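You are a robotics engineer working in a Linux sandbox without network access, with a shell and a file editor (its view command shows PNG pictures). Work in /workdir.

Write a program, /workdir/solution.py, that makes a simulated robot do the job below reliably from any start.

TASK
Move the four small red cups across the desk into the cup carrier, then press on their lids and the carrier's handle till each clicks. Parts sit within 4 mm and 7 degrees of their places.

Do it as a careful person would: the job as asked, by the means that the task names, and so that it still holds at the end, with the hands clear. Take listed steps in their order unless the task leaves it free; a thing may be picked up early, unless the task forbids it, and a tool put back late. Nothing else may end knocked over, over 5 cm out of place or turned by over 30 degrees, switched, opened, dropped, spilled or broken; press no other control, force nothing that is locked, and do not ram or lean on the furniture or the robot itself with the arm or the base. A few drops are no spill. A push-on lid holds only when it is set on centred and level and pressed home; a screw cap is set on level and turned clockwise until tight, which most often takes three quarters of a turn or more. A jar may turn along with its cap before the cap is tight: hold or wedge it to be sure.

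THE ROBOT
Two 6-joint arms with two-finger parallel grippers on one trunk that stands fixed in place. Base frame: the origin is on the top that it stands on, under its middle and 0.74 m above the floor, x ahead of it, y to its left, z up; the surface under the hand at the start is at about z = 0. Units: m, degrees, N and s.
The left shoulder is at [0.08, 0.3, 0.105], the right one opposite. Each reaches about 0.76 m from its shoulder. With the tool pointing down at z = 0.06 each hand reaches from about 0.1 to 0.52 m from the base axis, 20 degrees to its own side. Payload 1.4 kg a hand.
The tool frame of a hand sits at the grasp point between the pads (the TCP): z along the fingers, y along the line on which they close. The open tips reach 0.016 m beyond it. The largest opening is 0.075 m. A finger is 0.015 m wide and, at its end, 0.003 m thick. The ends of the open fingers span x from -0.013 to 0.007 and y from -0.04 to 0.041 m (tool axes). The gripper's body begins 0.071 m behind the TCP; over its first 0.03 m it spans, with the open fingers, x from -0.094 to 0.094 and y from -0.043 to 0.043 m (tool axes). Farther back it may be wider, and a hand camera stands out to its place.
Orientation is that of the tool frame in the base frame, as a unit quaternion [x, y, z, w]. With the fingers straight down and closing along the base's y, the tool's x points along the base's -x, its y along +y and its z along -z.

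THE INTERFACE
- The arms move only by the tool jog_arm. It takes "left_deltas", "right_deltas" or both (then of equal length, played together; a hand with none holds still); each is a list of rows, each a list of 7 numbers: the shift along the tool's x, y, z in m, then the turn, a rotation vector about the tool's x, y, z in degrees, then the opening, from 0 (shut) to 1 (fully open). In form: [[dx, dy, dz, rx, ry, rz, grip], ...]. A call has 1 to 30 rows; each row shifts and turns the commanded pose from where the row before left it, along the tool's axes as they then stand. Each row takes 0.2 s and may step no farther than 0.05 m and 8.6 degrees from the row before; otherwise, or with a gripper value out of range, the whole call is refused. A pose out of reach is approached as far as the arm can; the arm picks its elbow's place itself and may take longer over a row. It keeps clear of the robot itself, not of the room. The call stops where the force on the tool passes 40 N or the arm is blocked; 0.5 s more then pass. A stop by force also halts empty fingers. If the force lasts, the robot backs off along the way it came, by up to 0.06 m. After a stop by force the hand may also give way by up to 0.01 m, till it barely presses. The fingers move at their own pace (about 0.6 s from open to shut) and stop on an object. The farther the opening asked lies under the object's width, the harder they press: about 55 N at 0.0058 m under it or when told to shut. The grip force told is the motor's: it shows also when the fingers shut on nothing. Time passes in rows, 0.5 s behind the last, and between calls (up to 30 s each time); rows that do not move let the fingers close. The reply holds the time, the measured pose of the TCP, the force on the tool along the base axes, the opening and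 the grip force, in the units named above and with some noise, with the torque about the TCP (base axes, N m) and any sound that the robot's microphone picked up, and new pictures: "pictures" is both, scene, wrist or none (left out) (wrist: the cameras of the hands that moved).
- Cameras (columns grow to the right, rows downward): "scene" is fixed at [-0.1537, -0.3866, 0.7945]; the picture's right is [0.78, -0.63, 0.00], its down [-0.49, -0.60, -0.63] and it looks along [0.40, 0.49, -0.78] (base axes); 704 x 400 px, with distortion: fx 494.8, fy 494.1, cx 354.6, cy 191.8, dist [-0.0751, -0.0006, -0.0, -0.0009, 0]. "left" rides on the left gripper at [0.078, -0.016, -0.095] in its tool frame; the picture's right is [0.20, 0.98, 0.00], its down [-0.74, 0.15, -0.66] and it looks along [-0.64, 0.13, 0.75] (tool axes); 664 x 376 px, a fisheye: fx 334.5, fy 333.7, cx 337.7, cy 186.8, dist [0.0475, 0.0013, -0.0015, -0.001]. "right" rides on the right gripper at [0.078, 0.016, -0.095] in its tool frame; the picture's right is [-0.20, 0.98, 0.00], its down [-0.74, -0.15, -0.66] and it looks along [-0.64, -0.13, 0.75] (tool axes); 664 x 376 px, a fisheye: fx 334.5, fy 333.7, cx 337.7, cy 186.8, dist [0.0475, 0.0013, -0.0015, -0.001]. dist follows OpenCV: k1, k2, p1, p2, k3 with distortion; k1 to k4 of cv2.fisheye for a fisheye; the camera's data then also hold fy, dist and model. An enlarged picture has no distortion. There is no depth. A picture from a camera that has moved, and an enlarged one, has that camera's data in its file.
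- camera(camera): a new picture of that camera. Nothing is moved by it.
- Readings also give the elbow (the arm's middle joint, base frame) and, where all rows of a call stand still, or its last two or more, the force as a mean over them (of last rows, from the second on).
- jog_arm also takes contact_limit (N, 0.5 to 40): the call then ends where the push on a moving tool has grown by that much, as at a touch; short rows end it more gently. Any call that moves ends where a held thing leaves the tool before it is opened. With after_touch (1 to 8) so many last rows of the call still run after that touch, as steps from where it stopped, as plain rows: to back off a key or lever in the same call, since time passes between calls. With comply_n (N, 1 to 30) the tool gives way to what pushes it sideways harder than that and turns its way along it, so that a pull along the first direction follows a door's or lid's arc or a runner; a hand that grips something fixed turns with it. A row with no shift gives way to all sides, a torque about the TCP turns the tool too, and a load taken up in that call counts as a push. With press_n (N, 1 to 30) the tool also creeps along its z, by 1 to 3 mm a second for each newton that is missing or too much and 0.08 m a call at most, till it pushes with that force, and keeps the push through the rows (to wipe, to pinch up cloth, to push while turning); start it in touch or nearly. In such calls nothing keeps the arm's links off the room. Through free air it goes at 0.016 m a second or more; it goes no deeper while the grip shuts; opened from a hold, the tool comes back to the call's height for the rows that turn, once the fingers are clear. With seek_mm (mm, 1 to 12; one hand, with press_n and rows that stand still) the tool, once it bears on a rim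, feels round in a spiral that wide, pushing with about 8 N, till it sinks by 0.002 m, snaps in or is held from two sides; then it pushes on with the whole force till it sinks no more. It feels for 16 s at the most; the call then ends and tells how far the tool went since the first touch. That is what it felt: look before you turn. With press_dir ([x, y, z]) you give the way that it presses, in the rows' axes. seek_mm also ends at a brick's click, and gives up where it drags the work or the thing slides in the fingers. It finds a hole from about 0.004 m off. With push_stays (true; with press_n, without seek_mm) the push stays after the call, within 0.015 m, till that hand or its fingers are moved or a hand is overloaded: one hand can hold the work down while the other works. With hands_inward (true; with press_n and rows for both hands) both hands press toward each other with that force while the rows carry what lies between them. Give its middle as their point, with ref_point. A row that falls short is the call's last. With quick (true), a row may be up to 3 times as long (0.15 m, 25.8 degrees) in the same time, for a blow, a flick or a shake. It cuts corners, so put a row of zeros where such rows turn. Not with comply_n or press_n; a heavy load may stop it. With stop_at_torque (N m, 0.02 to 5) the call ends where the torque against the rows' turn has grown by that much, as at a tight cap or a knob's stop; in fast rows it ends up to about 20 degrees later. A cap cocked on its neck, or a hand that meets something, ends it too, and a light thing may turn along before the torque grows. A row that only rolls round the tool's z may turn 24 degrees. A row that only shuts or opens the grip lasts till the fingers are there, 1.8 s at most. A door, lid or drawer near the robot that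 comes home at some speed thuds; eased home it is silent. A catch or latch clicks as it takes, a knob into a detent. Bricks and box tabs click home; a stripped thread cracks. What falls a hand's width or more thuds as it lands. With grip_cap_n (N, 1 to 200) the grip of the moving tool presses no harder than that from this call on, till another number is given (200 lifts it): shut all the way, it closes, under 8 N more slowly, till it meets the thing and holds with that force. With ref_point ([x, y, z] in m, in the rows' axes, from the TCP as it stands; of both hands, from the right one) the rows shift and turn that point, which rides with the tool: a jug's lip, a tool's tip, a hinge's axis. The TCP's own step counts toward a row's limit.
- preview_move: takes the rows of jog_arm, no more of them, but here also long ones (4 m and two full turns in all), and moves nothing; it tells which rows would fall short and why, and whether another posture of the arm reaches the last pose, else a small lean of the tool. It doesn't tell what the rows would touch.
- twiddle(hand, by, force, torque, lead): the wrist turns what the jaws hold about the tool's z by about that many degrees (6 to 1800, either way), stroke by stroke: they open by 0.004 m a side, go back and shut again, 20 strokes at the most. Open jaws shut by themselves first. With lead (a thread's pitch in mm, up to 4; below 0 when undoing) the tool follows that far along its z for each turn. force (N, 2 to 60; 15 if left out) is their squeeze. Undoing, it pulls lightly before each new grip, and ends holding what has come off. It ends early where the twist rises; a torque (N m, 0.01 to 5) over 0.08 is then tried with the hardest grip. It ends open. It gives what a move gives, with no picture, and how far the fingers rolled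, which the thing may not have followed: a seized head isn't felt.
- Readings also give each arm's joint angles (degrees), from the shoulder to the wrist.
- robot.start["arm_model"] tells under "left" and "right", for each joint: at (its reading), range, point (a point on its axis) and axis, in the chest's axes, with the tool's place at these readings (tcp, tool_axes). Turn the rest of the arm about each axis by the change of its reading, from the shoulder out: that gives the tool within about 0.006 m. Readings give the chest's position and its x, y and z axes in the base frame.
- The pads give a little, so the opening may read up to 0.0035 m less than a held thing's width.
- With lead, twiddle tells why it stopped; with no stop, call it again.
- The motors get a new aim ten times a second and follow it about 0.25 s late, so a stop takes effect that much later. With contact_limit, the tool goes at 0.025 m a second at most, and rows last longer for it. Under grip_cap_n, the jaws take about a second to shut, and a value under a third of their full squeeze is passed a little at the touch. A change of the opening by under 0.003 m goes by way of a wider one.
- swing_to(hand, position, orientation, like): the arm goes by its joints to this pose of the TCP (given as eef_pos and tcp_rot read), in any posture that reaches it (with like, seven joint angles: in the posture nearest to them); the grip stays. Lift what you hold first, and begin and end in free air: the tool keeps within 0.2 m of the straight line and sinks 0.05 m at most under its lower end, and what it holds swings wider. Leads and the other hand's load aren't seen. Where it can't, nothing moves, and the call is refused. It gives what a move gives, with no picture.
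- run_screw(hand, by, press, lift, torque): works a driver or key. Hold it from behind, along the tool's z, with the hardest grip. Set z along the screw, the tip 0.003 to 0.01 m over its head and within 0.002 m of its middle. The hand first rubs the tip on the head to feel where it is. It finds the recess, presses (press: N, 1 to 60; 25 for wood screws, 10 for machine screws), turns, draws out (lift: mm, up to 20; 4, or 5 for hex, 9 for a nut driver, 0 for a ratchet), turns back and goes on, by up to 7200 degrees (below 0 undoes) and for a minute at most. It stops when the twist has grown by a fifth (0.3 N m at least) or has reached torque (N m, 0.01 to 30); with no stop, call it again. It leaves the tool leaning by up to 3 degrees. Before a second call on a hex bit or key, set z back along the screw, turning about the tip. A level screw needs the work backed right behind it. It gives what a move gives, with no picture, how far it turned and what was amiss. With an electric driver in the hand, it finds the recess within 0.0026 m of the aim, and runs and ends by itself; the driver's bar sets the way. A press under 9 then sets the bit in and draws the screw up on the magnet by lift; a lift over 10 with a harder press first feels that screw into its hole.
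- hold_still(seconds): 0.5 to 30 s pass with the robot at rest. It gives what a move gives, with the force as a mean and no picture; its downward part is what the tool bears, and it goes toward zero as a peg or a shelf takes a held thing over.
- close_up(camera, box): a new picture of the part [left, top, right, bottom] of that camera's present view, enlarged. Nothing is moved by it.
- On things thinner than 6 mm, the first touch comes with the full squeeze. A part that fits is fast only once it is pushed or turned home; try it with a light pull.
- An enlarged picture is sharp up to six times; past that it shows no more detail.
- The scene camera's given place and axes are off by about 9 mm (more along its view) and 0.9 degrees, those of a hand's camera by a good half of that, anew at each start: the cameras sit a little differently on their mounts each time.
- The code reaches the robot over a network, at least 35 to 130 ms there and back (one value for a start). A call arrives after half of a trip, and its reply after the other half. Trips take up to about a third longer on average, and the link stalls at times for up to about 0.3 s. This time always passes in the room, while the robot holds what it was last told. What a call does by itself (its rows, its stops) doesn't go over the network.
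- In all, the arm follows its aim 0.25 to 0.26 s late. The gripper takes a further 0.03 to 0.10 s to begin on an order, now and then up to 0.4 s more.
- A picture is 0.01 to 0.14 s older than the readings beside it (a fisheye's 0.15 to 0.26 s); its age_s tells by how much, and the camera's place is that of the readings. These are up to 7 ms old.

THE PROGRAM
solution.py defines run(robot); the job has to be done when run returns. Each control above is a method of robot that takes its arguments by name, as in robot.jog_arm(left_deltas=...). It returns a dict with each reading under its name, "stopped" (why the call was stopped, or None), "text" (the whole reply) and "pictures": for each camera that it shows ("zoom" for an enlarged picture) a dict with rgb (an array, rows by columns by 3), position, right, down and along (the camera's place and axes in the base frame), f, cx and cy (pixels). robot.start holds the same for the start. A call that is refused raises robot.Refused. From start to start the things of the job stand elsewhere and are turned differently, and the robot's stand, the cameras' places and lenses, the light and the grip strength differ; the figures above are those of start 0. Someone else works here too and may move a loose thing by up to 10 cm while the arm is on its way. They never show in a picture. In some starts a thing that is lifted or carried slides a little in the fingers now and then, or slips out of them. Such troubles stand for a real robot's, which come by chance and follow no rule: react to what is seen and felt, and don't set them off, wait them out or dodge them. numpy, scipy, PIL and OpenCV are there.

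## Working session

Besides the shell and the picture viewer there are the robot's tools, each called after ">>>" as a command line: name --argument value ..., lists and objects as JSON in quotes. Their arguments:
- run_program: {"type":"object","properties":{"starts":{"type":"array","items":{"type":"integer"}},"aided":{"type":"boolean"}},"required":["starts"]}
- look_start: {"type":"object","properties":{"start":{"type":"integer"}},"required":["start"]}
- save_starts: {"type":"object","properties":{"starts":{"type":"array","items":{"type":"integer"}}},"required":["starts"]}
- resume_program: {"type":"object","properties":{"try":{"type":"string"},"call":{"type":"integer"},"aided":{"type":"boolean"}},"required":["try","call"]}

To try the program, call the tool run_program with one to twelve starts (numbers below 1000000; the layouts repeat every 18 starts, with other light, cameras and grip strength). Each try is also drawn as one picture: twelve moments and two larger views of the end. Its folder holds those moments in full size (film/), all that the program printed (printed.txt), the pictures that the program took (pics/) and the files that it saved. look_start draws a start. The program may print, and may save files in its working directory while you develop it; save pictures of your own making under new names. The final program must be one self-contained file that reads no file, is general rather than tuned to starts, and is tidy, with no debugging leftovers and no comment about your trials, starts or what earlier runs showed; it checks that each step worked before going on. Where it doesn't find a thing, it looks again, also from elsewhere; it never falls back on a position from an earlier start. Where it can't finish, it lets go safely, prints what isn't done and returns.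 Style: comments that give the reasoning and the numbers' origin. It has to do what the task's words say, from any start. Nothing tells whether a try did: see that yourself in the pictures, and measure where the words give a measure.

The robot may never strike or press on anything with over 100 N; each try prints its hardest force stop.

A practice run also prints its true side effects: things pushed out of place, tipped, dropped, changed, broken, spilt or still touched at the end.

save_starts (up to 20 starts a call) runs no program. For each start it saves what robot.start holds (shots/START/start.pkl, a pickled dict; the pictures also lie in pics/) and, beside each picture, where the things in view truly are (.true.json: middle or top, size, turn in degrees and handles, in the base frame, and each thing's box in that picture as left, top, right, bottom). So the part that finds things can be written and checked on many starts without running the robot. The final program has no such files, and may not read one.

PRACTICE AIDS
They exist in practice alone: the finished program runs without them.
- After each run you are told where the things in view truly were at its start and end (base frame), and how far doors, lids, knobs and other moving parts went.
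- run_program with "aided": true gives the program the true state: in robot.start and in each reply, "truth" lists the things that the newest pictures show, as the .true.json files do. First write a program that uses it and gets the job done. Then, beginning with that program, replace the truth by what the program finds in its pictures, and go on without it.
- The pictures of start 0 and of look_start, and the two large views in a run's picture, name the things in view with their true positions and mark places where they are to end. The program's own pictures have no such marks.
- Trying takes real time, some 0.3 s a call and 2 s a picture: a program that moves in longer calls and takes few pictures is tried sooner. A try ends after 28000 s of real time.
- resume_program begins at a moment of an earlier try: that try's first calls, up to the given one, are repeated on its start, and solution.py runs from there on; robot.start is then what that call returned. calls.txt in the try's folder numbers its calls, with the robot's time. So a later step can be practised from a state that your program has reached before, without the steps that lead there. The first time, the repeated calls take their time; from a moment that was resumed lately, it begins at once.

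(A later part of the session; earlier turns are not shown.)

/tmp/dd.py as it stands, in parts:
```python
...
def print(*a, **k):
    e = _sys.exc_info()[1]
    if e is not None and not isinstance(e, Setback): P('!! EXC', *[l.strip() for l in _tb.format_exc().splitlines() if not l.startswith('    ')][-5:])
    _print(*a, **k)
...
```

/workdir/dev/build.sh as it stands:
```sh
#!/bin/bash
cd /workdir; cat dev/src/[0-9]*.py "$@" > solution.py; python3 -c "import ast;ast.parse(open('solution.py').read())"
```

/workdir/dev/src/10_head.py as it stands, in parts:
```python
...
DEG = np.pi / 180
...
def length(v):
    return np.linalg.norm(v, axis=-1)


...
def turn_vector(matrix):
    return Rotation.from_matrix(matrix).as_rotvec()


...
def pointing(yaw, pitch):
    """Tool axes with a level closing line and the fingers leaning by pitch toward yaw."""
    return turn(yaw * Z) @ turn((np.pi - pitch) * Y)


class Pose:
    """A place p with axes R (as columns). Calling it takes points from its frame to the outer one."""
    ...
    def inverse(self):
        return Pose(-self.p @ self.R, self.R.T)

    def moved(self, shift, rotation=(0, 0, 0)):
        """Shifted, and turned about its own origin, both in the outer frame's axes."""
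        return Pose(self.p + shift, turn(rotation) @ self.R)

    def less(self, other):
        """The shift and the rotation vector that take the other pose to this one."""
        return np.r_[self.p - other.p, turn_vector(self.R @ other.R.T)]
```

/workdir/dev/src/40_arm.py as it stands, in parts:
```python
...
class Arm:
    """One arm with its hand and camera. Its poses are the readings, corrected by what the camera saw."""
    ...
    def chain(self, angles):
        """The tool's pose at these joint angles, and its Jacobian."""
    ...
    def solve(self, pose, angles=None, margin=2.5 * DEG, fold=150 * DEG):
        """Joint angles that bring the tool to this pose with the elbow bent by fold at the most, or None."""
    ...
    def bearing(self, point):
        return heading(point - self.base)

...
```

>>> run_program --starts '[198,216,209,201,202,203,204,205,206,207,208,211]'

```text
start 198: the program ran to its end; ended at 565 s after 371 calls; force stops 0; side effects: none; picture: runs/030_start198/film.png
truly, at the start (base frame, m): small red cup middle [0.364, 0.329, 0.048], turned -179.0 degrees; small red cup middle [0.433, 0.228, 0.048], turned -141.0 degrees; small red cup middle [0.24, 0.342, 0.048], turned 104.0 degrees; small red cup middle [0.184, 0.234, 0.048], turned -112.0 degrees; small black lid middle [0.421, -0.169, 0.018], turned -93.0 degrees; small black lid middle [0.342, -0.135, 0.018], turned -178.0 degrees; small black lid middle [0.225, -0.103, 0.018], turned -90.0 degrees; small black lid middle [0.14, -0.166, 0.014], turned -106.0 degrees; carrier handle middle [0.415, 0.045, 0.071], turned -90.0 degrees; display module middle [0.38, -0.305, 0.022], turned -90.0 degrees; encoder knob middle [0.38, -0.38, 0.028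], turned -90.0 degrees; driver module middle [0.31, -0.281, 0.024], turned -90.0 degrees; driver module middle [0.31, -0.334, 0.024], turned -90.0 degrees; driver module middle [0.31, -0.387, 0.024], turned -90.0 degrees; plug-in relay middle [0.24, -0.3, 0.033], turned -90.0 degrees; plug-in relay middle [0.24, -0.375, 0.033], turned -90.0 degrees
truly, at the end (base frame, m): small red cup middle [0.319, 0.088, 0.051], turned 136.0 degrees; small red cup middle [0.232, 0.088, 0.051], turned -180.0 degrees; small red cup middle [0.318, 0.002, 0.051], turned 27.0 degrees; small red cup middle [0.233, 0.002, 0.051], turned -176.0 degrees; small black lid middle [0.233, 0.002, 0.092], turned -52.0 degrees; small black lid middle [0.232, 0.088, 0.092], turned 174.0 degrees; small black lid middle [0.319, 0.088, 0.092], turned -62.0 degrees; small black lid middle [0.318, 0.002, 0.092], turned -27.0 degrees; carrier handle middle [0.275, 0.045, 0.088], turned -90.0 degrees; plug-in relay middle [0.24, -0.375, 0.033], turned -90.0 degrees; driver module middle [0.31, -0.387, 0.024], turned -90.0 degrees; plug-in relay middle [0.24, -0.3, 0.033], turned -90.0 degrees; driver module middle [0.31, -0.334, 0.024], turned -90.0 degrees; encoder knob middle [0.38, -0.38, 0.028], turned -90.0 degrees; driver module middle [0.31, -0.281, 0.024], turned -90.0 degrees; display module middle [0.38, -0.305, 0.022], turned -90.0 degrees
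Trying again: a lid is out of the right hand's reach.
Trying again: a lid is out of the right hand's reach.
Trying again: a lid is out of the right hand's reach.
Done: the four cups are in the carrier, and their lids and the handle have clicked home.

start 216: the program ran to its end; ended at 576 s after 394 calls; force stops 0; side effects: none; picture: runs/030_start216/film.png
truly, at the start (base frame, m): small red cup middle [0.364, 0.329, 0.048], turned -179.0 degrees; small red cup middle [0.433, 0.228, 0.048], turned -141.0 degrees; small red cup middle [0.24, 0.342, 0.048], turned 104.0 degrees; small red cup middle [0.184, 0.234, 0.048], turned -112.0 degrees; small black lid middle [0.421, -0.169, 0.018], turned -93.0 degrees; small black lid middle [0.342, -0.135, 0.018], turned -178.0 degrees; small black lid middle [0.225, -0.103, 0.018], turned -90.0 degrees; small black lid middle [0.14, -0.166, 0.014], turned -106.0 degrees; carrier handle middle [0.415, 0.045, 0.071], turned -90.0 degrees; display module middle [0.38, -0.305, 0.022], turned -90.0 degrees; encoder knob middle [0.38, -0.38, 0.028], turned -90.0 degrees; driver module middle [0.31, -0.281, 0.024], turned -90.0 degrees; driver module middle [0.31, -0.334, 0.024], turned -90.0 degrees; driver module middle [0.31, -0.387, 0.024], turned -90.0 degrees; plug-in relay middle [0.24, -0.3, 0.033], turned -90.0 degrees; plug-in relay middle [0.24, -0.375, 0.033], turned -90.0 degrees
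truly, at the end (base frame, m): small red cup middle [0.233, 0.002, 0.051], turned 116.0 degrees; small red cup middle [0.232, 0.088, 0.051], turned 177.0 degrees; small red cup middle [0.318, 0.001, 0.051], turned 28.0 degrees; small red cup middle [0.318, 0.088, 0.051], turned -153.0 degrees; small black lid middle [0.233, 0.002, 0.092], turned -50.0 degrees; small black lid middle [0.232, 0.088, 0.092], turned -171.0 degrees; small black lid middle [0.318, 0.088, 0.092], turned -62.0 degrees; small black lid middle [0.318, 0.001, 0.092], turned -31.0 degrees; carrier handle middle [0.275, 0.045, 0.088], turned -90.0 degrees; plug-in relay middle [0.24, -0.375, 0.033], turned -90.0 degrees; driver module middle [0.31, -0.387, 0.024], turned -90.0 degrees; plug-in relay middle [0.24, -0.3, 0.033], turned -90.0 degrees; driver module middle [0.31, -0.334, 0.024], turned -90.0 degrees; encoder knob middle [0.38, -0.38, 0.028], turned -90.0 degrees; driver module middle [0.31, -0.281, 0.024], turned -90.0 degrees; display module middle [0.38, -0.305, 0.022], turned -90.0 degrees
Trying again: a lid is out of the right hand's reach.
Trying again: a lid is out of the right hand's reach.
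Trying again: a lid is out of the right hand's reach.
Done: the four cups are in the carrier, and their lids and the handle have clicked home.

start 209: the program ran to its end; ended at 489 s after 293 calls; force stops 0; side effects: none; picture: runs/030_start209/film.png
truly, at the start (base frame, m): small red cup middle [0.491, 0.328, 0.048], turned -64.0 degrees; small red cup middle [0.438, 0.192, 0.048], turned -120.0 degrees; small red cup middle [0.339, 0.238, 0.048], turned 99.0 degrees; small red cup middle [0.241, 0.271, 0.048], turned 177.0 degrees; small black lid middle [0.492, -0.196, 0.018], turned 5.0 degrees; small black lid middle [0.379, -0.184, 0.018], turned -5.0 degrees; small black lid middle [0.275, -0.103, 0.018], turned -90.0 degrees; small black lid middle [0.187, -0.192, 0.013], turned -130.0 degrees; carrier handle middle [0.465, 0.045, 0.071], turned -90.0 degrees; display module middle [0.43, -0.305, 0.022], turned -90.0 degrees; driver module middle [0.36, -0.281, 0.024], turned -90.0 degrees; driver module middle [0.36, -0.334, 0.024], turned -90.0 degrees; encoder knob middle [0.43, -0.38, 0.028], turned -90.0 degrees; plug-in relay middle [0.29, -0.3, 0.033], turned -90.0 degrees; driver module middle [0.36, -0.387, 0.024], turned -90.0 degrees; plug-in relay middle [0.29, -0.375, 0.033], turned -90.0 degrees
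truly, at the end (base frame, m): small red cup middle [0.283, 0.088, 0.051], turned -112.0 degrees; small red cup middle [0.282, 0.002, 0.051], turned -155.0 degrees; small red cup middle [0.368, 0.088, 0.051], turned 77.0 degrees; small red cup middle [0.369, 0.002, 0.051], turned 142.0 degrees; small black lid middle [0.369, 0.002, 0.092], turned 98.0 degrees; small black lid middle [0.282, 0.002, 0.092], turned 14.0 degrees; small black lid middle [0.368, 0.088, 0.092], turned -63.0 degrees; small black lid middle [0.283, 0.088, 0.092], turned -18.0 degrees; carrier handle middle [0.325, 0.045, 0.088], turned -89.0 degrees; plug-in relay middle [0.29, -0.375, 0.033], turned -90.0 degrees; plug-in relay middle [0.29, -0.3, 0.033], turned -90.0 degrees; driver module middle [0.36, -0.387, 0.024], turned -90.0 degrees; driver module middle [0.36, -0.334, 0.024], turned -90.0 degrees; driver module middle [0.36, -0.281, 0.024], turned -90.0 degrees; display module middle [0.43, -0.305, 0.022], turned -90.0 degrees; controller main board middle [0.35, -0.555, 0.027], turned -90.0 degrees
Done: the four cups are in the carrier, and their lids and the handle have clicked home.

start 201: the program ran to its end; ended at 391 s after 264 calls; force stops 0; side effects: none; picture: runs/030_start201/film.png
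truly, at the start (base frame, m): small red cup middle [0.381, 0.361, 0.048], turned -9.0 degrees; small red cup middle [0.438, 0.242, 0.048], turned -120.0 degrees; small red cup middle [0.251, 0.321, 0.048], turned 137.0 degrees; small red cup middle [0.334, 0.246, 0.048], turned -95.0 degrees; small black lid middle [0.39, -0.05, 0.018], turned -90.0 degrees; small black lid middle [0.385, -0.144, 0.018], turned -90.0 degrees; small black lid middle [0.273, -0.136, 0.018], turned 68.0 degrees; small black lid middle [0.128, -0.031, 0.008], turned 87.0 degrees; carrier handle middle [0.465, 0.095, 0.071], turned -90.0 degrees; driver module middle [0.36, -0.284, 0.024], turned -90.0 degrees; encoder knob middle [0.43, -0.33, 0.028], turned -90.0 degrees; display module middle [0.43, -0.255, 0.022], turned -90.0 degrees; driver module middle [0.36, -0.337, 0.024], turned -90.0 degrees; driver module middle [0.36, -0.231, 0.024], turned -90.0 degrees; plug-in relay middle [0.29, -0.325, 0.033], turned -90.0 degrees; plug-in relay middle [0.29, -0.25, 0.033], turned -90.0 degrees
truly, at the end (base frame, m): small red cup middle [0.283, 0.052, 0.051], turned -62.0 degrees; small red cup middle [0.283, 0.137, 0.051], turned -146.0 degrees; small red cup middle [0.369, 0.052, 0.051], turned 93.0 degrees; small red cup middle [0.369, 0.138, 0.051], turned -111.0 degrees; small black lid middle [0.283, 0.137, 0.092], turned -93.0 degrees; small black lid middle [0.283, 0.052, 0.092], turned -85.0 degrees; small black lid middle [0.369, 0.052, 0.092], turned 93.0 degrees; small black lid middle [0.369, 0.138, 0.092], turned 138.0 degrees; carrier handle middle [0.325, 0.095, 0.088], turned -90.0 degrees; plug-in relay middle [0.29, -0.325, 0.033], turned -90.0 degrees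; driver module middle [0.36, -0.337, 0.024], turned -90.0 degrees; plug-in relay middle [0.29, -0.25, 0.033], turned -90.0 degrees; controller main board middle [0.35, -0.505, 0.027], turned -90.0 degrees; driver module middle [0.36, -0.284, 0.024], turned -90.0 degrees; controller kit board middle [0.36, -0.505, 0.01], turned -90.0 degrees; encoder knob middle [0.43, -0.33, 0.028], turned -90.0 degrees
Done: the four cups are in the carrier, and their lids and the handle have clicked home.

start 202: the program ran to its end; ended at 486 s after 307 calls; force stops 0; side effects: none; picture: runs/030_start202/film.png
truly, at the start (base frame, m): small red cup middle [0.455, 0.33, 0.048], turned -90.0 degrees; small red cup middle [0.438, 0.242, 0.048], turned -120.0 degrees; small red cup middle [0.241, 0.306, 0.048], turned 25.0 degrees; small red cup middle [0.336, 0.366, 0.048], turned -33.0 degrees; small black lid middle [0.39, -0.05, 0.018], turned -90.0 degrees; small black lid middle [0.439, -0.145, 0.018], turned 43.0 degrees; small black lid middle [0.275, -0.053, 0.018], turned -90.0 degrees; small black lid middle [0.296, -0.143, 0.018], turned 88.0 degrees; carrier handle middle [0.465, 0.095, 0.071], turned -90.0 degrees; encoder knob middle [0.43, -0.33, 0.028], turned -90.0 degrees; driver module middle [0.36, -0.284, 0.024], turned -90.0 degrees; display module middle [0.43, -0.255, 0.022], turned -90.0 degrees; driver module middle [0.36, -0.337, 0.024], turned -90.0 degrees; driver module middle [0.36, -0.231, 0.024], turned -90.0 degrees; plug-in relay middle [0.29, -0.325, 0.033], turned -90.0 degrees; plug-in relay middle [0.29, -0.25, 0.033], turned -90.0 degrees
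truly, at the end (base frame, m): small red cup middle [0.282, 0.138, 0.051], turned -128.0 degrees; small red cup middle [0.282, 0.052, 0.051], turned -158.0 degrees; small red cup middle [0.369, 0.052, 0.051], turned -33.0 degrees; small red cup middle [0.368, 0.138, 0.051], turned -79.0 degrees; small black lid middle [0.369, 0.052, 0.092], turned -83.0 degrees; small black lid middle [0.282, 0.052, 0.092], turned 49.0 degrees; small black lid middle [0.368, 0.138, 0.092], turned -58.0 degrees; small black lid middle [0.282, 0.138, 0.092], turned 116.0 degrees; carrier handle middle [0.325, 0.095, 0.088], turned -90.0 degrees; plug-in relay middle [0.29, -0.325, 0.033], turned -90.0 degrees; driver module middle [0.36, -0.337, 0.024], turned -90.0 degrees; plug-in relay middle [0.29, -0.25, 0.033], turned -90.0 degrees; controller main board middle [0.35, -0.505, 0.027], turned -90.0 degrees; driver module middle [0.36, -0.284, 0.024], turned -90.0 degrees; controller kit board middle [0.36, -0.505, 0.01], turned -90.0 degrees; encoder knob middle [0.43, -0.33, 0.028], turned -90.0 degrees
Trying again: a cup is not where it was.
Done: the four cups are in the carrier, and their lids and the handle have clicked home.

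start 203: the program ran to its end; ended at 488 s after 286 calls; force stops 0; side effects: none; picture: runs/030_start203/film.png
truly, at the start (base frame, m): small red cup middle [0.363, 0.319, 0.048], turned -55.0 degrees; small red cup middle [0.388, 0.192, 0.048], turned -120.0 degrees; small red cup middle [0.172, 0.223, 0.048], turned -24.0 degrees; small red cup middle [0.267, 0.316, 0.048], turned 177.0 degrees; small black lid middle [0.321, -0.127, 0.018], turned -89.0 degrees; small black lid middle [0.422, -0.202, 0.018], turned -104.0 degrees; small black lid middle [0.225, -0.103, 0.018], turned -90.0 degrees; small black lid middle [0.197, -0.192, 0.018], turned -74.0 degrees; carrier handle middle [0.415, 0.045, 0.071], turned -90.0 degrees; display module middle [0.38, -0.305, 0.022], turned -90.0 degrees; encoder knob middle [0.38, -0.38, 0.028], turned -90.0 degrees; driver module middle [0.31, -0.281, 0.024], turned -90.0 degrees; driver module middle [0.31, -0.334, 0.024], turned -90.0 degrees; driver module middle [0.31, -0.387, 0.024], turned -90.0 degrees; plug-in relay middle [0.24, -0.3, 0.033], turned -90.0 degrees; plug-in relay middle [0.24, -0.375, 0.033], turned -90.0 degrees
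truly, at the end (base frame, m): small red cup middle [0.232, 0.002, 0.051], turned -119.0 degrees; small red cup middle [0.232, 0.088, 0.051], turned -152.0 degrees; small red cup middle [0.318, 0.088, 0.051], turned -64.0 degrees; small red cup middle [0.319, 0.002, 0.051], turned 123.0 degrees; small black lid middle [0.319, 0.002, 0.092], turned -74.0 degrees; small black lid middle [0.232, 0.002, 0.092], turned -118.0 degrees; small black lid middle [0.318, 0.088, 0.092], turned -62.0 degrees; small black lid middle [0.232, 0.088, 0.092], turned -14.0 degrees; carrier handle middle [0.275, 0.045, 0.088], turned -90.0 degrees; plug-in relay middle [0.24, -0.375, 0.033], turned -90.0 degrees; driver module middle [0.31, -0.387, 0.024], turned -90.0 degrees; plug-in relay middle [0.24, -0.3, 0.033], turned -90.0 degrees; driver module middle [0.31, -0.334, 0.024], turned -90.0 degrees; encoder knob middle [0.38, -0.38, 0.028], turned -90.0 degrees; driver module middle [0.31, -0.281, 0.024], turned -90.0 degrees; display module middle [0.38, -0.305, 0.022], turned -90.0 degrees
Done: the four cups are in the carrier, and their lids and the handle have clicked home.

start 204: the program ran to its end; ended at 473 s after 277 calls; force stops 0; side effects: none; picture: runs/030_start204/film.png
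truly, at the start (base frame, m): small red cup middle [0.479, 0.36, 0.048], turned -72.0 degrees; small red cup middle [0.375, 0.362, 0.048], turned 180.0 degrees; small red cup middle [0.296, 0.391, 0.048], turned 23.0 degrees; small red cup middle [0.251, 0.299, 0.048], turned 49.0 degrees; small black lid middle [0.39, -0.05, 0.018], turned -90.0 degrees; small black lid middle [0.385, -0.144, 0.018], turned -90.0 degrees; small black lid middle [0.153, -0.138, 0.008], turned 106.0 degrees; small black lid middle [0.293, -0.152, 0.018], turned 85.0 degrees; carrier handle middle [0.465, 0.095, 0.071], turned -90.0 degrees; driver module middle [0.36, -0.284, 0.024], turned -90.0 degrees; encoder knob middle [0.43, -0.33, 0.028], turned -90.0 degrees; display module middle [0.43, -0.255, 0.022], turned -90.0 degrees; driver module middle [0.36, -0.337, 0.024], turned -90.0 degrees; driver module middle [0.36, -0.231, 0.024], turned -90.0 degrees; plug-in relay middle [0.29, -0.325, 0.033], turned -90.0 degrees; plug-in relay middle [0.29, -0.25, 0.033], turned -90.0 degrees
truly, at the end (base frame, m): small red cup middle [0.283, 0.138, 0.051], turned -119.0 degrees; small red cup middle [0.282, 0.052, 0.051], turned 124.0 degrees; small red cup middle [0.368, 0.138, 0.051], turned -27.0 degrees; small red cup middle [0.369, 0.052, 0.051], turned 9.0 degrees; small black lid middle [0.369, 0.052, 0.092], turned -96.0 degrees; small black lid middle [0.282, 0.052, 0.092], turned -89.0 degrees; small black lid middle [0.368, 0.138, 0.092], turned 155.0 degrees; small black lid middle [0.283, 0.138, 0.092], turned 112.0 degrees; carrier handle middle [0.325, 0.095, 0.088], turned -90.0 degrees; plug-in relay middle [0.29, -0.325, 0.033], turned -90.0 degrees; driver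 module middle [0.36, -0.337, 0.024], turned -90.0 degrees; plug-in relay middle [0.29, -0.25, 0.033], turned -90.0 degrees; driver module middle [0.36, -0.284, 0.024], turned -90.0 degrees; controller main board middle [0.35, -0.505, 0.027], turned -90.0 degrees; controller kit board middle [0.36, -0.505, 0.01], turned -90.0 degrees; encoder knob middle [0.43, -0.33, 0.028], turned -90.0 degrees
Done: the four cups are in the carrier, and their lids and the handle have clicked home.

start 205: the program ran to its end; ended at 462 s after 287 calls; force stops 0; side effects: none; picture: runs/030_start205/film.png
truly, at the start (base frame, m): small red cup middle [0.363, 0.336, 0.048], turned -158.0 degrees; small red cup middle [0.488, 0.198, 0.048], turned -92.0 degrees; small red cup middle [0.262, 0.333, 0.048], turned 15.0 degrees; small red cup middle [0.473, 0.299, 0.048], turned -71.0 degrees; small black lid middle [0.445, -0.149, 0.018], turned -121.0 degrees; small black lid middle [0.141, -0.085, 0.008], turned -72.0 degrees; small black lid middle [0.275, -0.053, 0.018], turned -90.0 degrees; small black lid middle [0.268, -0.146, 0.018], turned -90.0 degrees; carrier handle middle [0.465, 0.095, 0.071], turned -90.0 degrees; encoder knob middle [0.43, -0.33, 0.028], turned -90.0 degrees; driver module middle [0.36, -0.284, 0.024], turned -90.0 degrees; display module middle [0.43, -0.255, 0.022], turned -90.0 degrees; driver module middle [0.36, -0.337, 0.024], turned -90.0 degrees; driver module middle [0.36, -0.231, 0.024], turned -90.0 degrees; plug-in relay middle [0.29, -0.325, 0.033], turned -90.0 degrees; plug-in relay middle [0.29, -0.25, 0.033], turned -90.0 degrees
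truly, at the end (base frame, m): small red cup middle [0.369, 0.138, 0.051], turned 166.0 degrees; small red cup middle [0.282, 0.137, 0.051], turned -161.0 degrees; small red cup middle [0.369, 0.052, 0.051], turned -36.0 degrees; small red cup middle [0.282, 0.052, 0.051], turned -120.0 degrees; small black lid middle [0.282, 0.052, 0.092], turned -129.0 degrees; small black lid middle [0.369, 0.138, 0.092], turned -22.0 degrees; small black lid middle [0.282, 0.137, 0.092], turned -66.0 degrees; small black lid middle [0.369, 0.052, 0.092], turned -64.0 degrees; carrier handle middle [0.325, 0.095, 0.088], turned -90.0 degrees; plug-in relay middle [0.29, -0.325, 0.033], turned -90.0 degrees; driver module middle [0.36, -0.337, 0.024], turned -90.0 degrees; plug-in relay middle [0.29, -0.25, 0.033], turned -90.0 degrees; driver module middle [0.36, -0.284, 0.024], turned -90.0 degrees; controller main board middle [0.35, -0.505, 0.027], turned -90.0 degrees; controller kit board middle [0.36, -0.505, 0.01], turned -90.0 degrees; encoder knob middle [0.43, -0.33, 0.028], turned -90.0 degrees
Done: the four cups are in the carrier, and their lids and the handle have clicked home.

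start 206: the program ran to its end; ended at 493 s after 308 calls; force stops 0; side effects: none; picture: runs/030_start206/film.png
truly, at the start (base frame, m): small red cup middle [0.423, 0.297, 0.048], turned 116.0 degrees; small red cup middle [0.369, 0.211, 0.048], turned 76.0 degrees; small red cup middle [0.248, 0.323, 0.048], turned -149.0 degrees; small red cup middle [0.161, 0.207, 0.048], turned -68.0 degrees; small black lid middle [0.34, -0.1, 0.018], turned -90.0 degrees; small black lid middle [0.261, -0.21, 0.018], turned -176.0 degrees; small black lid middle [0.172, -0.156, 0.018], turned -109.0 degrees; small black lid middle [0.439, -0.038, 0.018], turned -91.0 degrees; carrier handle middle [0.415, 0.045, 0.071], turned -90.0 degrees; display module middle [0.38, -0.305, 0.022], turned -90.0 degrees; encoder knob middle [0.38, -0.38, 0.028], turned -90.0 degrees; driver module middle [0.31, -0.281, 0.024], turned -90.0 degrees; driver module middle [0.31, -0.334, 0.024], turned -90.0 degrees; driver module middle [0.31, -0.387, 0.024], turned -90.0 degrees; plug-in relay middle [0.24, -0.3, 0.033], turned -90.0 degrees; plug-in relay middle [0.24, -0.375, 0.033], turned -90.0 degrees
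truly, at the end (base frame, m): small red cup middle [0.233, 0.088, 0.051], turned 67.0 degrees; small red cup middle [0.319, 0.087, 0.051], turned 59.0 degrees; small red cup middle [0.318, 0.002, 0.051], turned 157.0 degrees; small red cup middle [0.233, 0.002, 0.051], turned -116.0 degrees; small black lid middle [0.233, 0.002, 0.092], turned -95.0 degrees; small black lid middle [0.233, 0.088, 0.092], turned -154.0 degrees; small black lid middle [0.319, 0.087, 0.092], turned -71.0 degrees; small black lid middle [0.318, 0.002, 0.092], turned -84.0 degrees; carrier handle middle [0.275, 0.045, 0.088], turned -91.0 degrees; plug-in relay middle [0.24, -0.375, 0.033], turned -90.0 degrees; driver module middle [0.31, -0.387, 0.024], turned -90.0 degrees; plug-in relay middle [0.24, -0.3, 0.033], turned -90.0 degrees; driver module middle [0.31, -0.334, 0.024], turned -90.0 degrees; encoder knob middle [0.38, -0.38, 0.028], turned -90.0 degrees; driver module middle [0.31, -0.281, 0.024], turned -90.0 degrees; display module middle [0.38, -0.305, 0.022], turned -90.0 degrees
Done: the four cups are in the carrier, and their lids and the handle have clicked home.

start 207: the program ran to its end; ended at 462 s after 289 calls; force stops 0; side effects: none; picture: runs/030_start207/film.png
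truly, at the start (base frame, m): small red cup middle [0.497, 0.367, 0.048], turned -100.0 degrees; small red cup middle [0.438, 0.242, 0.048], turned -120.0 degrees; small red cup middle [0.328, 0.374, 0.048], turned -54.0 degrees; small red cup middle [0.241, 0.269, 0.048], turned 89.0 degrees; small black lid middle [0.39, -0.05, 0.018], turned -90.0 degrees; small black lid middle [0.435, -0.139, 0.018], turned -17.0 degrees; small black lid middle [0.275, -0.053, 0.018], turned -90.0 degrees; small black lid middle [0.121, -0.119, 0.008], turned -150.0 degrees; carrier handle middle [0.465, 0.095, 0.071], turned -90.0 degrees; driver module middle [0.36, -0.284, 0.024], turned -90.0 degrees; encoder knob middle [0.43, -0.33, 0.028], turned -90.0 degrees; display module middle [0.43, -0.255, 0.022], turned -90.0 degrees; driver module middle [0.36, -0.337, 0.024], turned -90.0 degrees; driver module middle [0.36, -0.231, 0.024], turned -90.0 degrees; plug-in relay middle [0.29, -0.325, 0.033], turned -90.0 degrees; plug-in relay middle [0.29, -0.25, 0.033], turned -90.0 degrees
truly, at the end (base frame, m): small red cup middle [0.282, 0.138, 0.051], turned -145.0 degrees; small red cup middle [0.282, 0.052, 0.051], turned -162.0 degrees; small red cup middle [0.368, 0.138, 0.051], turned -97.0 degrees; small red cup middle [0.369, 0.052, 0.051], turned 42.0 degrees; small black lid middle [0.282, 0.138, 0.092], turned -93.0 degrees; small black lid middle [0.282, 0.052, 0.092], turned -12.0 degrees; small black lid middle [0.368, 0.138, 0.092], turned -58.0 degrees; small black lid middle [0.369, 0.052, 0.092], turned -158.0 degrees; carrier handle middle [0.325, 0.095, 0.088], turned -91.0 degrees; plug-in relay middle [0.29, -0.325, 0.033], turned -90.0 degrees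; driver module middle [0.36, -0.337, 0.024], turned -90.0 degrees; plug-in relay middle [0.29, -0.25, 0.033], turned -90.0 degrees; driver module middle [0.36, -0.284, 0.024], turned -90.0 degrees; controller main board middle [0.35, -0.505, 0.027], turned -90.0 degrees; controller kit board middle [0.36, -0.505, 0.01], turned -90.0 degrees; encoder knob middle [0.43, -0.33, 0.028], turned -90.0 degrees
Done: the four cups are in the carrier, and their lids and the handle have clicked home.

start 208: the program ran to its end; ended at 550 s after 343 calls; force stops 0; side effects: none; picture: runs/030_start208/film.png
truly, at the start (base frame, m): small red cup middle [0.363, 0.294, 0.048], turned -102.0 degrees; small red cup middle [0.388, 0.192, 0.048], turned -120.0 degrees; small red cup middle [0.278, 0.241, 0.048], turned 58.0 degrees; small red cup middle [0.188, 0.304, 0.048], turned -12.0 degrees; small black lid middle [0.34, -0.1, 0.018], turned -90.0 degrees; small black lid middle [0.418, -0.202, 0.018], turned 97.0 degrees; small black lid middle [0.225, -0.103, 0.018], turned -90.0 degrees; small black lid middle [0.218, -0.196, 0.018], turned -90.0 degrees; carrier handle middle [0.415, 0.045, 0.071], turned -90.0 degrees; display module middle [0.38, -0.305, 0.022], turned -90.0 degrees; encoder knob middle [0.38, -0.38, 0.028], turned -90.0 degrees; driver module middle [0.31, -0.281, 0.024], turned -90.0 degrees; driver module middle [0.31, -0.334, 0.024], turned -90.0 degrees; driver module middle [0.31, -0.387, 0.024], turned -90.0 degrees; plug-in relay middle [0.24, -0.3, 0.033], turned -90.0 degrees; plug-in relay middle [0.24, -0.375, 0.033], turned -90.0 degrees
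truly, at the end (base frame, m): small red cup middle [0.32, 0.087, 0.051], turned -142.0 degrees; small red cup middle [0.234, 0.087, 0.051], turned -152.0 degrees; small red cup middle [0.32, 0.001, 0.051], turned 24.0 degrees; small red cup middle [0.234, 0.001, 0.051], turned -110.0 degrees; small black lid middle [0.234, 0.087, 0.092], turned -115.0 degrees; small black lid middle [0.234, 0.001, 0.092], turned 83.0 degrees; small black lid middle [0.32, 0.087, 0.092], turned -62.0 degrees; small black lid middle [0.32, 0.001, 0.092], turned -69.0 degrees; carrier handle middle [0.276, 0.044, 0.088], turned -90.0 degrees; plug-in relay middle [0.24, -0.375, 0.033], turned -90.0 degrees; driver module middle [0.31, -0.387, 0.024], turned -90.0 degrees; driver module middle [0.31, -0.334, 0.024], turned -90.0 degrees; plug-in relay middle [0.24, -0.3, 0.033], turned -90.0 degrees; encoder knob middle [0.38, -0.38, 0.028], turned -90.0 degrees; driver module middle [0.31, -0.281, 0.024], turned -90.0 degrees; display module middle [0.38, -0.305, 0.022], turned -90.0 degrees
Trying again: the lid did not go home.
Done: the four cups are in the carrier, and their lids and the handle have clicked home.

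start 211: the program ran to its end; ended at 434 s after 284 calls; force stops 0; side effects: none; picture: runs/030_start211/film.png
truly, at the start (base frame, m): small red cup middle [0.38, 0.321, 0.048], turned 8.0 degrees; small red cup middle [0.388, 0.192, 0.048], turned -120.0 degrees; small red cup middle [0.287, 0.224, 0.048], turned 90.0 degrees; small red cup middle [0.195, 0.21, 0.048], turned 85.0 degrees; small black lid middle [0.34, -0.1, 0.018], turned -90.0 degrees; small black lid middle [0.312, -0.198, 0.018], turned -113.0 degrees; small black lid middle [0.225, -0.103, 0.018], turned -90.0 degrees; small black lid middle [0.218, -0.196, 0.018], turned -90.0 degrees; carrier handle middle [0.415, 0.045, 0.071], turned -90.0 degrees; display module middle [0.38, -0.305, 0.022], turned -90.0 degrees; encoder knob middle [0.38, -0.38, 0.028], turned -90.0 degrees; driver module middle [0.31, -0.281, 0.024], turned -90.0 degrees; driver module middle [0.31, -0.334, 0.024], turned -90.0 degrees; driver module middle [0.31, -0.387, 0.024], turned -90.0 degrees; plug-in relay middle [0.24, -0.3, 0.033], turned -90.0 degrees; plug-in relay middle [0.24, -0.375, 0.033], turned -90.0 degrees
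truly, at the end (base frame, m): small red cup middle [0.319, 0.087, 0.051], turned -35.0 degrees; small red cup middle [0.233, 0.087, 0.051], turned -153.0 degrees; small red cup middle [0.319, 0.001, 0.051], turned 58.0 degrees; small red cup middle [0.233, 0.001, 0.051], turned 32.0 degrees; small black lid middle [0.233, 0.087, 0.092], turned -115.0 degrees; small black lid middle [0.233, 0.001, 0.092], turned -110.0 degrees; small black lid middle [0.319, 0.087, 0.092], turned -61.0 degrees; small black lid middle [0.319, 0.001, 0.092], turned -66.0 degrees; carrier handle middle [0.276, 0.044, 0.088], turned -90.0 degrees; plug-in relay middle [0.24, -0.375, 0.033], turned -90.0 degrees; driver module middle [0.31, -0.387, 0.024], turned -90.0 degrees; plug-in relay middle [0.24, -0.3, 0.033], turned -90.0 degrees; driver module middle [0.31, -0.334, 0.024], turned -90.0 degrees; encoder knob middle [0.38, -0.38, 0.028], turned -90.0 degrees; driver module middle [0.31, -0.281, 0.024], turned -90.0 degrees; display module middle [0.38, -0.305, 0.022], turned -90.0 degrees
Trying again: the handle did not go home.
Done: the four cups are in the carrier, and their lids and the handle have clicked home.
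```

```bash
cd /workdir/dev; cp /workdir/solution.py good_030_debug.py; grep -n '!!' ../runs/030_*/log.txt | cut -c1-150; grep -E 'preview_move|fetch<work|!!|follow<take lid|move<take' ../runs/030_start198/log.txt | cut -c1-130 | sed -n '18,200p' | awk '/would fall short/{c++; next} {if(c)print c" previews short"; c=0; print}'
```

```text
../runs/030_start198/log.txt:296:!! a lid is out of the right hand's reach fetch<work
../runs/030_start198/log.txt:330:!! a lid is out of the right hand's reach fetch<work
../runs/030_start198/log.txt:402:!! a lid is out of the right hand's reach fetch<work
../runs/030_start202/log.txt:114:!! a cup is not where it was fetch<work
../runs/030_start208/log.txt:395:!! the lid did not go home put<work
../runs/030_start211/log.txt:380:!! the handle did not go home put<work
../runs/030_start216/log.txt:298:!! a lid is out of the right hand's reach fetch<work
../runs/030_start216/log.txt:332:!! a lid is out of the right hand's reach fetch<work
../runs/030_start216/log.txt:411:!! a lid is out of the right hand's reach fetch<work
#158 274.5 r move<take n4 [420.7,-170.4,25.7] F [5.3,0.7,7.6] gap 75.0 0N  err [-1.2,0.0,5.1] rot [-0.1,0.2,-0.1]
#161 279.6 r move<take n5 [419.8,-169.9,49.5] F [0.3,-1.3,-3.8] gap 61.2 27N  err [-1.5,-0.2,-4.1] rot [-0.1,0.7,0.0]
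   v173 fetch<work lid [144.0,-166.3,5.1] d [-0.1,-0.1,0.1] tilt [-4.0,-6.9] yaw 0.3 sup 1.00/0.67 seen 0.72 sd [0.5,0.5,1.2]
   v173 fetch<work lid [144.0,-166.5,4.3] d [-0.1,-0.3,-0.8] tilt [0.2,-9.6] yaw -0.9 sup 0.98/0.76 seen 0.65 sd [0.6,0.6,1.3]
   v173 fetch<work lid [144.0,-166.1,5.0] d [-0.0,0.1,-0.0] tilt [-5.9,-7.7] yaw 1.4 sup 0.98/0.68 seen 0.73 sd [0.6,0.6,1.3]
   v173 fetch<work lid [144.1,-166.2,5.2] d [0.0,0.0,0.2] tilt [-3.4,-3.3] yaw 0.6 sup 1.00/0.57 seen 0.75 sd [0.5,0.5,1.2]
   v173 fetch<work lid [143.8,-166.4,5.2] d [-0.3,-0.1,0.2] tilt [-4.9,-10.9] yaw -0.1 sup 0.98/0.73 seen 0.69 sd [0.7,0.7,1.6]
5 previews short
!! a lid is out of the right hand's reach fetch<work
   v185 fetch<work lid [144.7,-164.7,5.7] d [-0.1,-0.0,-0.0] tilt [-3.5,-7.1] yaw 0.2 sup 1.00/0.65 seen 0.74 sd [0.5,0.5,1.2]
   v185 fetch<work lid [144.8,-164.9,4.4] d [0.1,-0.2,-1.3] tilt [2.1,-9.6] yaw -1.0 sup 1.00/0.73 seen 0.66 sd [0.6,0.6,1.3]
   v185 fetch<work lid [144.7,-164.5,5.6] d [0.0,0.1,-0.1] tilt [-5.5,-7.7] yaw 1.3 sup 1.00/0.63 seen 0.73 sd [0.6,0.6,1.4]
   v185 fetch<work lid [144.9,-164.5,5.7] d [0.2,0.1,0.0] tilt [-2.6,-2.7] yaw 0.4 sup 1.00/0.56 seen 0.76 sd [0.5,0.5,1.2]
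   v185 fetch<work lid [144.4,-164.9,5.9] d [-0.3,-0.2,0.2] tilt [-4.2,-11.3] yaw -0.0 sup 0.98/0.68 seen 0.69 sd [0.7,0.7,1.6]
2 previews short
!! a lid is out of the right hand's reach fetch<work
   v196 fetch<work lid [225.1,-107.3,14.5] d [-0.0,0.0,0.1] tilt [-1.0,0.4] yaw -0.0 sup 0.99/0.84 seen 1.00 sd [0.3,0.4,0.5]
   v196 fetch<work lid [225.1,-107.2,14.6] d [-0.1,0.1,0.2] tilt [-0.7,0.4] yaw 0.1 sup 0.98/0.82 seen 1.00 sd [0.3,0.4,0.5]
   v196 fetch<work lid [225.2,-107.4,14.4] d [0.0,-0.1,-0.1] tilt [-1.4,0.3] yaw -0.1 sup 0.99/0.85 seen 1.00 sd [0.3,0.4,0.5]
   v196 fetch<work lid [225.1,-107.2,14.6] d [-0.1,0.1,0.1] tilt [-1.0,0.6] yaw 0.2 sup 0.98/0.83 seen 1.00 sd [0.3,0.4,0.5]
   v196 fetch<work lid [225.2,-107.3,14.4] d [0.0,0.0,0.0] tilt [-1.1,0.2] yaw -0.2 sup 0.99/0.84 seen 1.00 sd [0.3,0.4,0.5]
#197 preview_move every row is in reach
   v199 follow<take lid [226.0,-108.9,15.4] d [0.8,-1.6,0.9] tilt [-1.1,0.2] yaw -0.0 sup 0.97/0.87 seen 1.00 sd [0.2,0.3,0.4]
   v201 follow<take lid [224.8,-108.1,14.6] d [-1.2,0.8,-0.8] tilt [-1.0,0.2] yaw 0.0 sup 0.98/0.85 seen 1.00 sd [0.2,0.3,0.3]
   v203 follow<take lid [224.5,-107.9,14.6] d [-0.2,0.2,-0.0] tilt [-0.8,0.3] yaw -0.0 sup 0.98/0.83 seen 1.00 sd [0.2,0.3,0.3]
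#204 358.4 l move<take n4 [210.1,-118.2,39.0] F [-1.1,2.0,5.7] gap 75.0 0N  err [-0.9,1.7,5.2] rot [0.1,-0.2,0.1]
#207 363.8 l move<take n5 [210.5,-117.6,64.1] F [1.2,0.3,-4.1] gap 60.7 27N  err [-0.3,0.8,-3.3] rot [0.8,0.3,-0.0]
   v221 fetch<work lid [144.8,-165.1,5.7] d [0.0,0.1,-0.3] tilt [-3.1,-8.9] yaw 0.2 sup 1.00/0.70 seen 0.77 sd [0.4,0.5,1.1]
   v221 fetch<work lid [145.0,-165.1,4.6] d [0.2,0.1,-1.4] tilt [0.5,-10.9] yaw -1.2 sup 1.00/0.83 seen 0.72 sd [0.5,0.5,1.2]
   v221 fetch<work lid [144.7,-165.2,6.0] d [-0.0,0.0,0.0] tilt [-4.3,-9.0] yaw 1.5 sup 1.00/0.70 seen 0.79 sd [0.4,0.5,1.1]
   v221 fetch<work lid [144.8,-165.1,5.9] d [0.1,0.1,-0.1] tilt [-2.7,-5.8] yaw 0.5 sup 0.99/0.62 seen 0.81 sd [0.4,0.4,1.1]
   v221 fetch<work lid [144.7,-165.3,5.7] d [-0.1,-0.0,-0.3] tilt [-2.8,-12.0] yaw -0.0 sup 1.00/0.72 seen 0.76 sd [0.5,0.5,1.2]
3 previews short
!! a lid is out of the right hand's reach fetch<work
   v232 fetch<work lid [343.5,-140.4,14.5] d [-0.0,0.0,0.1] tilt [-0.9,0.3] yaw -0.0 sup 0.99/0.85 seen 1.00 sd [0.3,0.4,0.5]
   v232 fetch<work lid [343.4,-140.3,14.6] d [-0.1,0.1,0.1] tilt [-0.7,0.3] yaw 0.0 sup 0.99/0.82 seen 1.00 sd [0.3,0.4,0.5]
   v232 fetch<work lid [343.5,-140.5,14.4] d [0.0,-0.0,-0.0] tilt [-1.1,0.3] yaw -0.0 sup 0.99/0.85 seen 1.00 sd [0.3,0.4,0.5]
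   v232 fetch<work lid [343.4,-140.3,14.6] d [-0.1,0.1,0.2] tilt [-0.8,0.5] yaw 0.1 sup 0.99/0.84 seen 1.00 sd [0.3,0.4,0.5]
   v232 fetch<work lid [343.5,-140.4,14.4] d [0.0,-0.0,-0.0] tilt [-0.9,0.1] yaw -0.1 sup 0.98/0.84 seen 1.00 sd [0.3,0.4,0.5]
#233 preview_move every row is in reach
   v235 follow<take lid [344.4,-141.5,17.1] d [0.9,-1.1,2.6] tilt [-1.3,-0.3] yaw 0.0 sup 0.97/0.82 seen 1.00 sd [0.3,0.2,0.4]
   v237 follow<take lid [343.3,-140.6,16.3] d [-1.2,0.8,-0.8] tilt [-1.0,-0.2] yaw 0.0 sup 1.00/0.87 seen 1.00 sd [0.3,0.2,0.3]
   v239 follow<take lid [342.8,-140.6,16.0] d [-0.5,0.0,-0.2] tilt [-0.9,0.0] yaw 0.0 sup 0.96/0.83 seen 1.00 sd [0.3,0.2,0.2]
#240 430.2 l move<take n5 [330.9,-151.1,41.4] F [-1.1,-1.2,5.3] gap 74.6 0N  err [-1.5,-0.4,4.0] rot [-0.2,-0.0,-0.3]
#243 435.1 l move<take n5 [331.8,-149.1,66.6] F [-6.1,10.3,-2.8] gap 61.0 25N  err [-0.1,0.8,-2.2] rot [-0.1,-0.0,0.0]
   v256 fetch<work lid [140.7,-170.6,12.4] d [-0.0,0.0,0.0] tilt [-1.6,-10.8] yaw 0.2 sup 1.00/0.82 seen 1.00 sd [0.2,0.5,0.6]
   v256 fetch<work lid [140.7,-170.5,12.5] d [-0.0,0.1,0.1] tilt [-1.2,-10.8] yaw -1.5 sup 1.00/0.82 seen 1.00 sd [0.2,0.5,0.7]
   v256 fetch<work lid [140.8,-170.8,12.2] d [0.0,-0.2,-0.2] tilt [-2.1,-10.7] yaw 1.8 sup 1.00/0.83 seen 1.00 sd [0.2,0.5,0.6]
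   v256 fetch<work lid [140.7,-170.6,12.5] d [-0.0,0.0,0.0] tilt [-1.5,-10.4] yaw 0.4 sup 1.00/0.82 seen 1.00 sd [0.2,0.5,0.6]
   v256 fetch<work lid [140.7,-170.6,12.5] d [-0.0,0.0,0.0] tilt [-1.5,-11.2] yaw -0.1 sup 1.00/0.83 seen 1.00 sd [0.2,0.5,0.7]
47 previews short
#304 preview_move every row is in reach
   v306 follow<take lid [140.2,-173.7,14.2] d [-0.6,-3.1,1.8] tilt [-1.0,-11.1] yaw 0.2 sup 0.93/0.79 seen 1.00 sd [0.2,0.4,0.3]
   v308 follow<take lid [139.8,-173.0,14.3] d [-0.4,0.7,0.1] tilt [-0.9,-11.3] yaw 0.2 sup 0.93/0.72 seen 1.00 sd [0.2,0.4,0.3]
   v310 follow<take lid [139.1,-172.5,14.4] d [-0.7,0.5,0.1] tilt [-0.6,-11.2] yaw 0.2 sup 0.91/0.68 seen 1.00 sd [0.2,0.4,0.3]
#311 469.9 l move<take n4 [122.3,-178.4,40.6] F [1.2,0.5,6.2] gap 75.0 0N  err [-0.8,1.5,4.3] rot [0.2,-0.0,0.4]
#314 474.9 l move<take n5 [122.0,-178.7,66.8] F [0.6,-0.5,-2.9] gap 60.5 26N  err [0.4,0.3,-1.6] rot [0.2,-0.1,0.1]
#330 preview_move every row is in reach
#341 518.5 l move<take n5 [409.3,37.2,131.0] F [-9.3,6.3,-4.3] gap 6.5 48N  err [-1.3,0.6,2.9] rot [-0.0,-0.2,0.0]
```

```bash
cd /workdir/dev; grep -E '^#(17[3-8]|18[5-7]|22[1-4]|25[5-9]|26[0-9]|30[0-5]) ' ../runs/030_start198/log.txt | cut -c1-260; grep -c 'would fall short' ../runs/0{29,30}_*/log.txt | grep -v ':0'; cat t30.py
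```

```text
#174 preview_move right hand would fall short: row 2, 3, 4, 5 (row 2: the arm would meet the robot's body; short by 0.031 m and 0.0 degrees; no clear posture reaches the last pose from here; it does with the tool turned by [-12.0, 7.0, -6.0] degrees about the 
#175 preview_move right hand would fall short: row 2, 3, 4, 5 (row 2: the arm would meet the robot's body; short by 0.033 m and 0.0 degrees; no clear posture reaches the last pose from here; it does with the tool turned by [-12.0, 6.0, -7.0] degrees about the 
#176 preview_move right hand would fall short: row 2, 3, 4, 5 (row 2: the arm would meet the robot's body; short by 0.033 m and 0.0 degrees; no clear posture reaches the last pose from here; it does with the tool turned by [-23.0, 5.0, -19.0] degrees about the
#177 preview_move right hand would fall short: row 2, 3, 4, 5 (row 2: the arm would meet the robot's body; short by 0.036 m and 0.0 degrees; no clear posture reaches the last pose from here; it does with the tool turned by [-11.0, 6.0, -8.0] degrees about the 
#178 preview_move right hand would fall short: row 2, 3, 4, 5 (row 2: the arm would meet the robot's body; short by 0.022 m and 0.0 degrees; no clear posture reaches the last pose from here; it does with the tool turned by [-14.0, -5.0, 3.0] degrees about the 
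#186 preview_move right hand would fall short: row 2, 3, 4, 5 (row 2: the arm would meet the robot's body; short by 0.029 m and 0.0 degrees; no clear posture reaches the last pose from here; it does with the tool turned by [-11.0, 7.0, -7.0] degrees about the 
#187 preview_move right hand would fall short: row 2, 3, 4, 5 (row 2: the arm would meet the robot's body; short by 0.032 m and 0.0 degrees; no clear posture reaches the last pose from here; it does with the tool turned by [-11.0, 6.0, -8.0] degrees about the 
#222 preview_move right hand would fall short: row 2, 3, 4, 5 (row 2: the arm would meet the robot's body; short by 0.025 m and 0.0 degrees; no clear posture reaches the last pose from here; it does with the tool turned by [-12.0, 7.0, -6.0] degrees about the 
#223 preview_move right hand would fall short: row 2, 3, 4, 5 (row 2: the arm would meet the robot's body; short by 0.027 m and 0.0 degrees; no clear posture reaches the last pose from here; it does with the tool turned by [-11.0, 6.0, -8.0] degrees about the 
#224 preview_move right hand would fall short: row 2, 3, 4, 5 (row 2: the arm would meet the robot's body; short by 0.03 m and 0.0 degrees; no clear posture reaches the last pose from here; it does with the tool turned by [-5.0, 12.0, -7.0] degrees about the b
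#255 454.1 l move<go n16 [121.0,-157.7,103.7] F [-0.3,5.9,-0.1] gap 75.0 0N  err [-0.9,0.2,0.4] rot [0.4,0.1,0.1]
#257 preview_move left hand would fall short: row 1, 2, 3, 4, 5 (row 1: the arm would meet the robot's body; short by 0.028 m and 45.0 degrees; no clear posture reaches the last pose from here; it does with the tool turned by [-18.0, 21.0, -11.0] degrees about
#258 preview_move left hand would fall short: row 1, 2, 3, 4, 5 (row 1: the arm would meet the robot's body; short by 0.028 m and 36.0 degrees; no clear posture reaches the last pose from here)
#259 preview_move left hand would fall short: row 1, 2, 3, 4, 5 (row 1: the arm would meet the robot's body; short by 0.027 m and 43.0 degrees; no clear posture reaches the last pose from here; it does with the tool turned by [1.0, 15.0, -1.0] degrees about th
#260 preview_move left hand would fall short: row 1, 2, 3, 4, 5 (row 1: the arm would meet the robot's body; short by 0.027 m and 35.0 degrees; no clear posture reaches the last pose from here)
#261 preview_move left hand would fall short: row 1, 2, 3, 4, 5 (row 1: the arm would meet the robot's body; short by 0.029 m and 47.0 degrees; no clear posture reaches the last pose from here; it does with the tool turned by [1.0, 30.0, -2.0] degrees about th
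#262 preview_move left hand would fall short: row 1, 2, 3, 4, 5 (row 1: the arm would meet the robot's body; short by 0.026 m and 27.0 degrees; no clear posture reaches the last pose from here)
#263 preview_move left hand would fall short: row 1, 2, 3, 4, 5 (row 1: the arm would meet the robot's body; short by 0.028 m and 38.0 degrees; no clear posture reaches the last pose from here)
#264 preview_move left hand would fall short: row 1, 2, 3, 4, 5 (row 1: the arm would meet the robot's body; short by 0.027 m and 41.0 degrees; no clear posture reaches the last pose from here; it does with the tool turned by [-10.0, 11.0, -4.0] degrees about 
#265 preview_move left hand would fall short: row 1, 2, 3, 4, 5 (row 1: the arm would meet the robot's body; short by 0.027 m and 26.0 degrees; no clear posture reaches the last pose from here)
#266 preview_move left hand would fall short: row 1, 2, 3, 4, 5 (row 1: the arm would meet the robot's body; short by 0.025 m and 18.0 degrees; no clear posture reaches the last pose from here)
#267 preview_move left hand would fall short: row 1, 2, 3, 4, 5 (row 1: the arm would meet the robot's body; short by 0.028 m and 52.0 degrees; no clear posture reaches the last pose from here; it does with the tool turned by [-12.0, 8.0, -6.0] degrees about t
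#268 preview_move left hand would fall short: row 1, 2, 3, 4, 5 (row 1: the arm would meet the robot's body; short by 0.027 m and 34.0 degrees; no clear posture reaches the last pose from here)
#269 preview_move left hand would fall short: row 1, 2, 3, 4, 5 (row 1: the arm would meet the robot's body; short by 0.03 m and 48.0 degrees; no clear posture reaches the last pose from here)
#300 preview_move left hand would fall short: row 2, 4, 5 (row 2: the arm would meet the other arm; short by 0.016 m and 0.0 degrees; no clear posture reaches the last pose from here; it does with the tool turned by [-4.0, -13.0, 6.0] degrees about the base ax
#301 preview_move left hand would fall short: row 1, 2, 3, 4, 5 (row 1: the arm would meet the robot's body; short by 0.017 m and 7.0 degrees; no clear posture reaches the last pose from here; it does with the tool turned by [-19.0, 21.0, -11.0] degrees about 
#302 preview_move left hand would fall short: row 1, 2, 3, 4, 5 (row 1: the arm would meet the robot's body; short by 0.013 m and 8.0 degrees; no clear posture reaches the last pose from here; it does with the tool turned by [-15.0, 0.0, -3.0] degrees about th
#303 preview_move left hand would fall short: row 2 (row 2: the arm would meet the other arm; short by 0.009 m and 0.0 degrees; another posture of the arm reaches the last pose)
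#304 preview_move every row is in reach
#305 465.1 l move<go n17 [126.5,-178.1,80.2] F [-0.6,-1.1,3.1] gap 75.0 0N  err [-0.5,-1.1,0.8] rot [-0.1,-0.1,0.2]
../runs/029_start126/log.txt:2
../runs/029_start90/log.txt:18
../runs/030_start198/log.txt:57
../runs/030_start202/log.txt:2
../runs/030_start207/log.txt:1
../runs/030_start216/log.txt:53
from lib import *
for s in range(18):
    class R: start=globals()['start'](s)
    J=Job(R); d=J.desk
    c=truth(s,'cup carrier')
    cen={0:(.275,.045),5:(.275,.045),8:(.275,.045),10:(.275,.045),13:(.275,.045),11:(.325,.045),12:(.325,.045),15:(.325,.145),16:(.275,.245)}.get(s,(.325,.095))
    d.at=Pose((*cen,MAT),turn(np.pi/2*Z)); d.home=d.at.p
    for shape,name in ((CUP,'small red cup'),(LID,'small black lid'),(HANDLE,'carrier handle')):
        for t in truth(s,name):
            R_=turn(-t.get('tilt',0)*DEG*Y) if shape is not HANDLE else turn(np.pi/2*Z)
            d.loose[shape].append(Pose(np.array(t['centre'])-R_[:,2]*shape.height/2,R_))
    out=[]; t=time.time()
    while d.carrier.empty() and d.loose[d.carrier.empty()[0].shape]:
        shape=d.carrier.empty()[0].shape
        arm,thing,seat=J.choose(shape); G=list(d.grasps(arm,thing,seat)); cost,hold=G[0]; tool=gripping_frame(shape,thing)@hold
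        if cost>1.5 or len(G)<20 and shape is not HANDLE: out.append('%s %s %s c%.1f n%d as%.0f p%.0f'%(shape.name,arm.side[0],(thing.p[:2]*1e3).round(),cost,len(G),(heading(-tool.R[:,0])-arm.bearing(tool.p))/DEG,np.arccos(-hold.R[2,2])/DEG))
        d.forget(shape,thing.p); seat.filled=True
    print(s,len(d.carrier.empty()),'%.0fs'%(time.time()-t),' | '.join(out))
```

```bash
cd /workdir/dev; cat > x5.py <<'E'


def run(robot):
    import re
    S = robot.start
    if 'arm_model' not in S: print('no model'); return
    S.setdefault('pictures', {})
    if 'right' not in S['pictures']: S['pictures'] = robot.camera(camera='right')['pictures']
    arm = Arm(robot, 'right'); f = open('log.txt', 'w')
    def ik(tool):
        q = arm.angles
        for _ in range(60):
            t, j = arm.chain(q); e = tool.less(t); st = np.linalg.solve(j.T @ j + 1e-5 * np.eye(6), j.T @ e); q = q + st / max(1, np.abs(st).max() / 0.4)
        return q / DEG
    for P in ((0.142, -0.168, 0.016), (0.12, -0.19, 0.012)):
        P = np.array(P); b = arm.bearing(P)
        print('P', P, 'r', length((P - arm.base)[:2]), 'bearing', b / DEG, file=f)
        for pitch in (-15, -8, 0, 8, 16):
            row = []
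            for aside in range(-105, 106, 15):
                tool = Pose(P, pointing(b + aside * DEG, pitch * DEG))
                aims = [arm.reading, tool.moved(0.08 * Z), tool]
                steps = [a.inverse() @ c for a, c in zip(aims, aims[1:])]
                t = robot.preview_move(right_deltas=[[*map(float, np.r_[s.p, turn_vector(s.R) / DEG]), 1.0] for s in steps])['text']
                m = re.search(r'row (\d)[^(]*\(row \d: (.*?); short by (\S+) m', t); q = ik(tool)
                row.append('%4d:%s%3.0f/%3.0f' % (aside, ' ok   ' if not m else m.group(1) + m.group(2).split()[-1][:1] + '%3.0f ' % (float(m.group(3)) * 1e3), q[2], q[3]))
            print('%3d' % pitch, *row, file=f, flush=True)
E
./build.sh dev/x5.py
```

```text
(no output)
```

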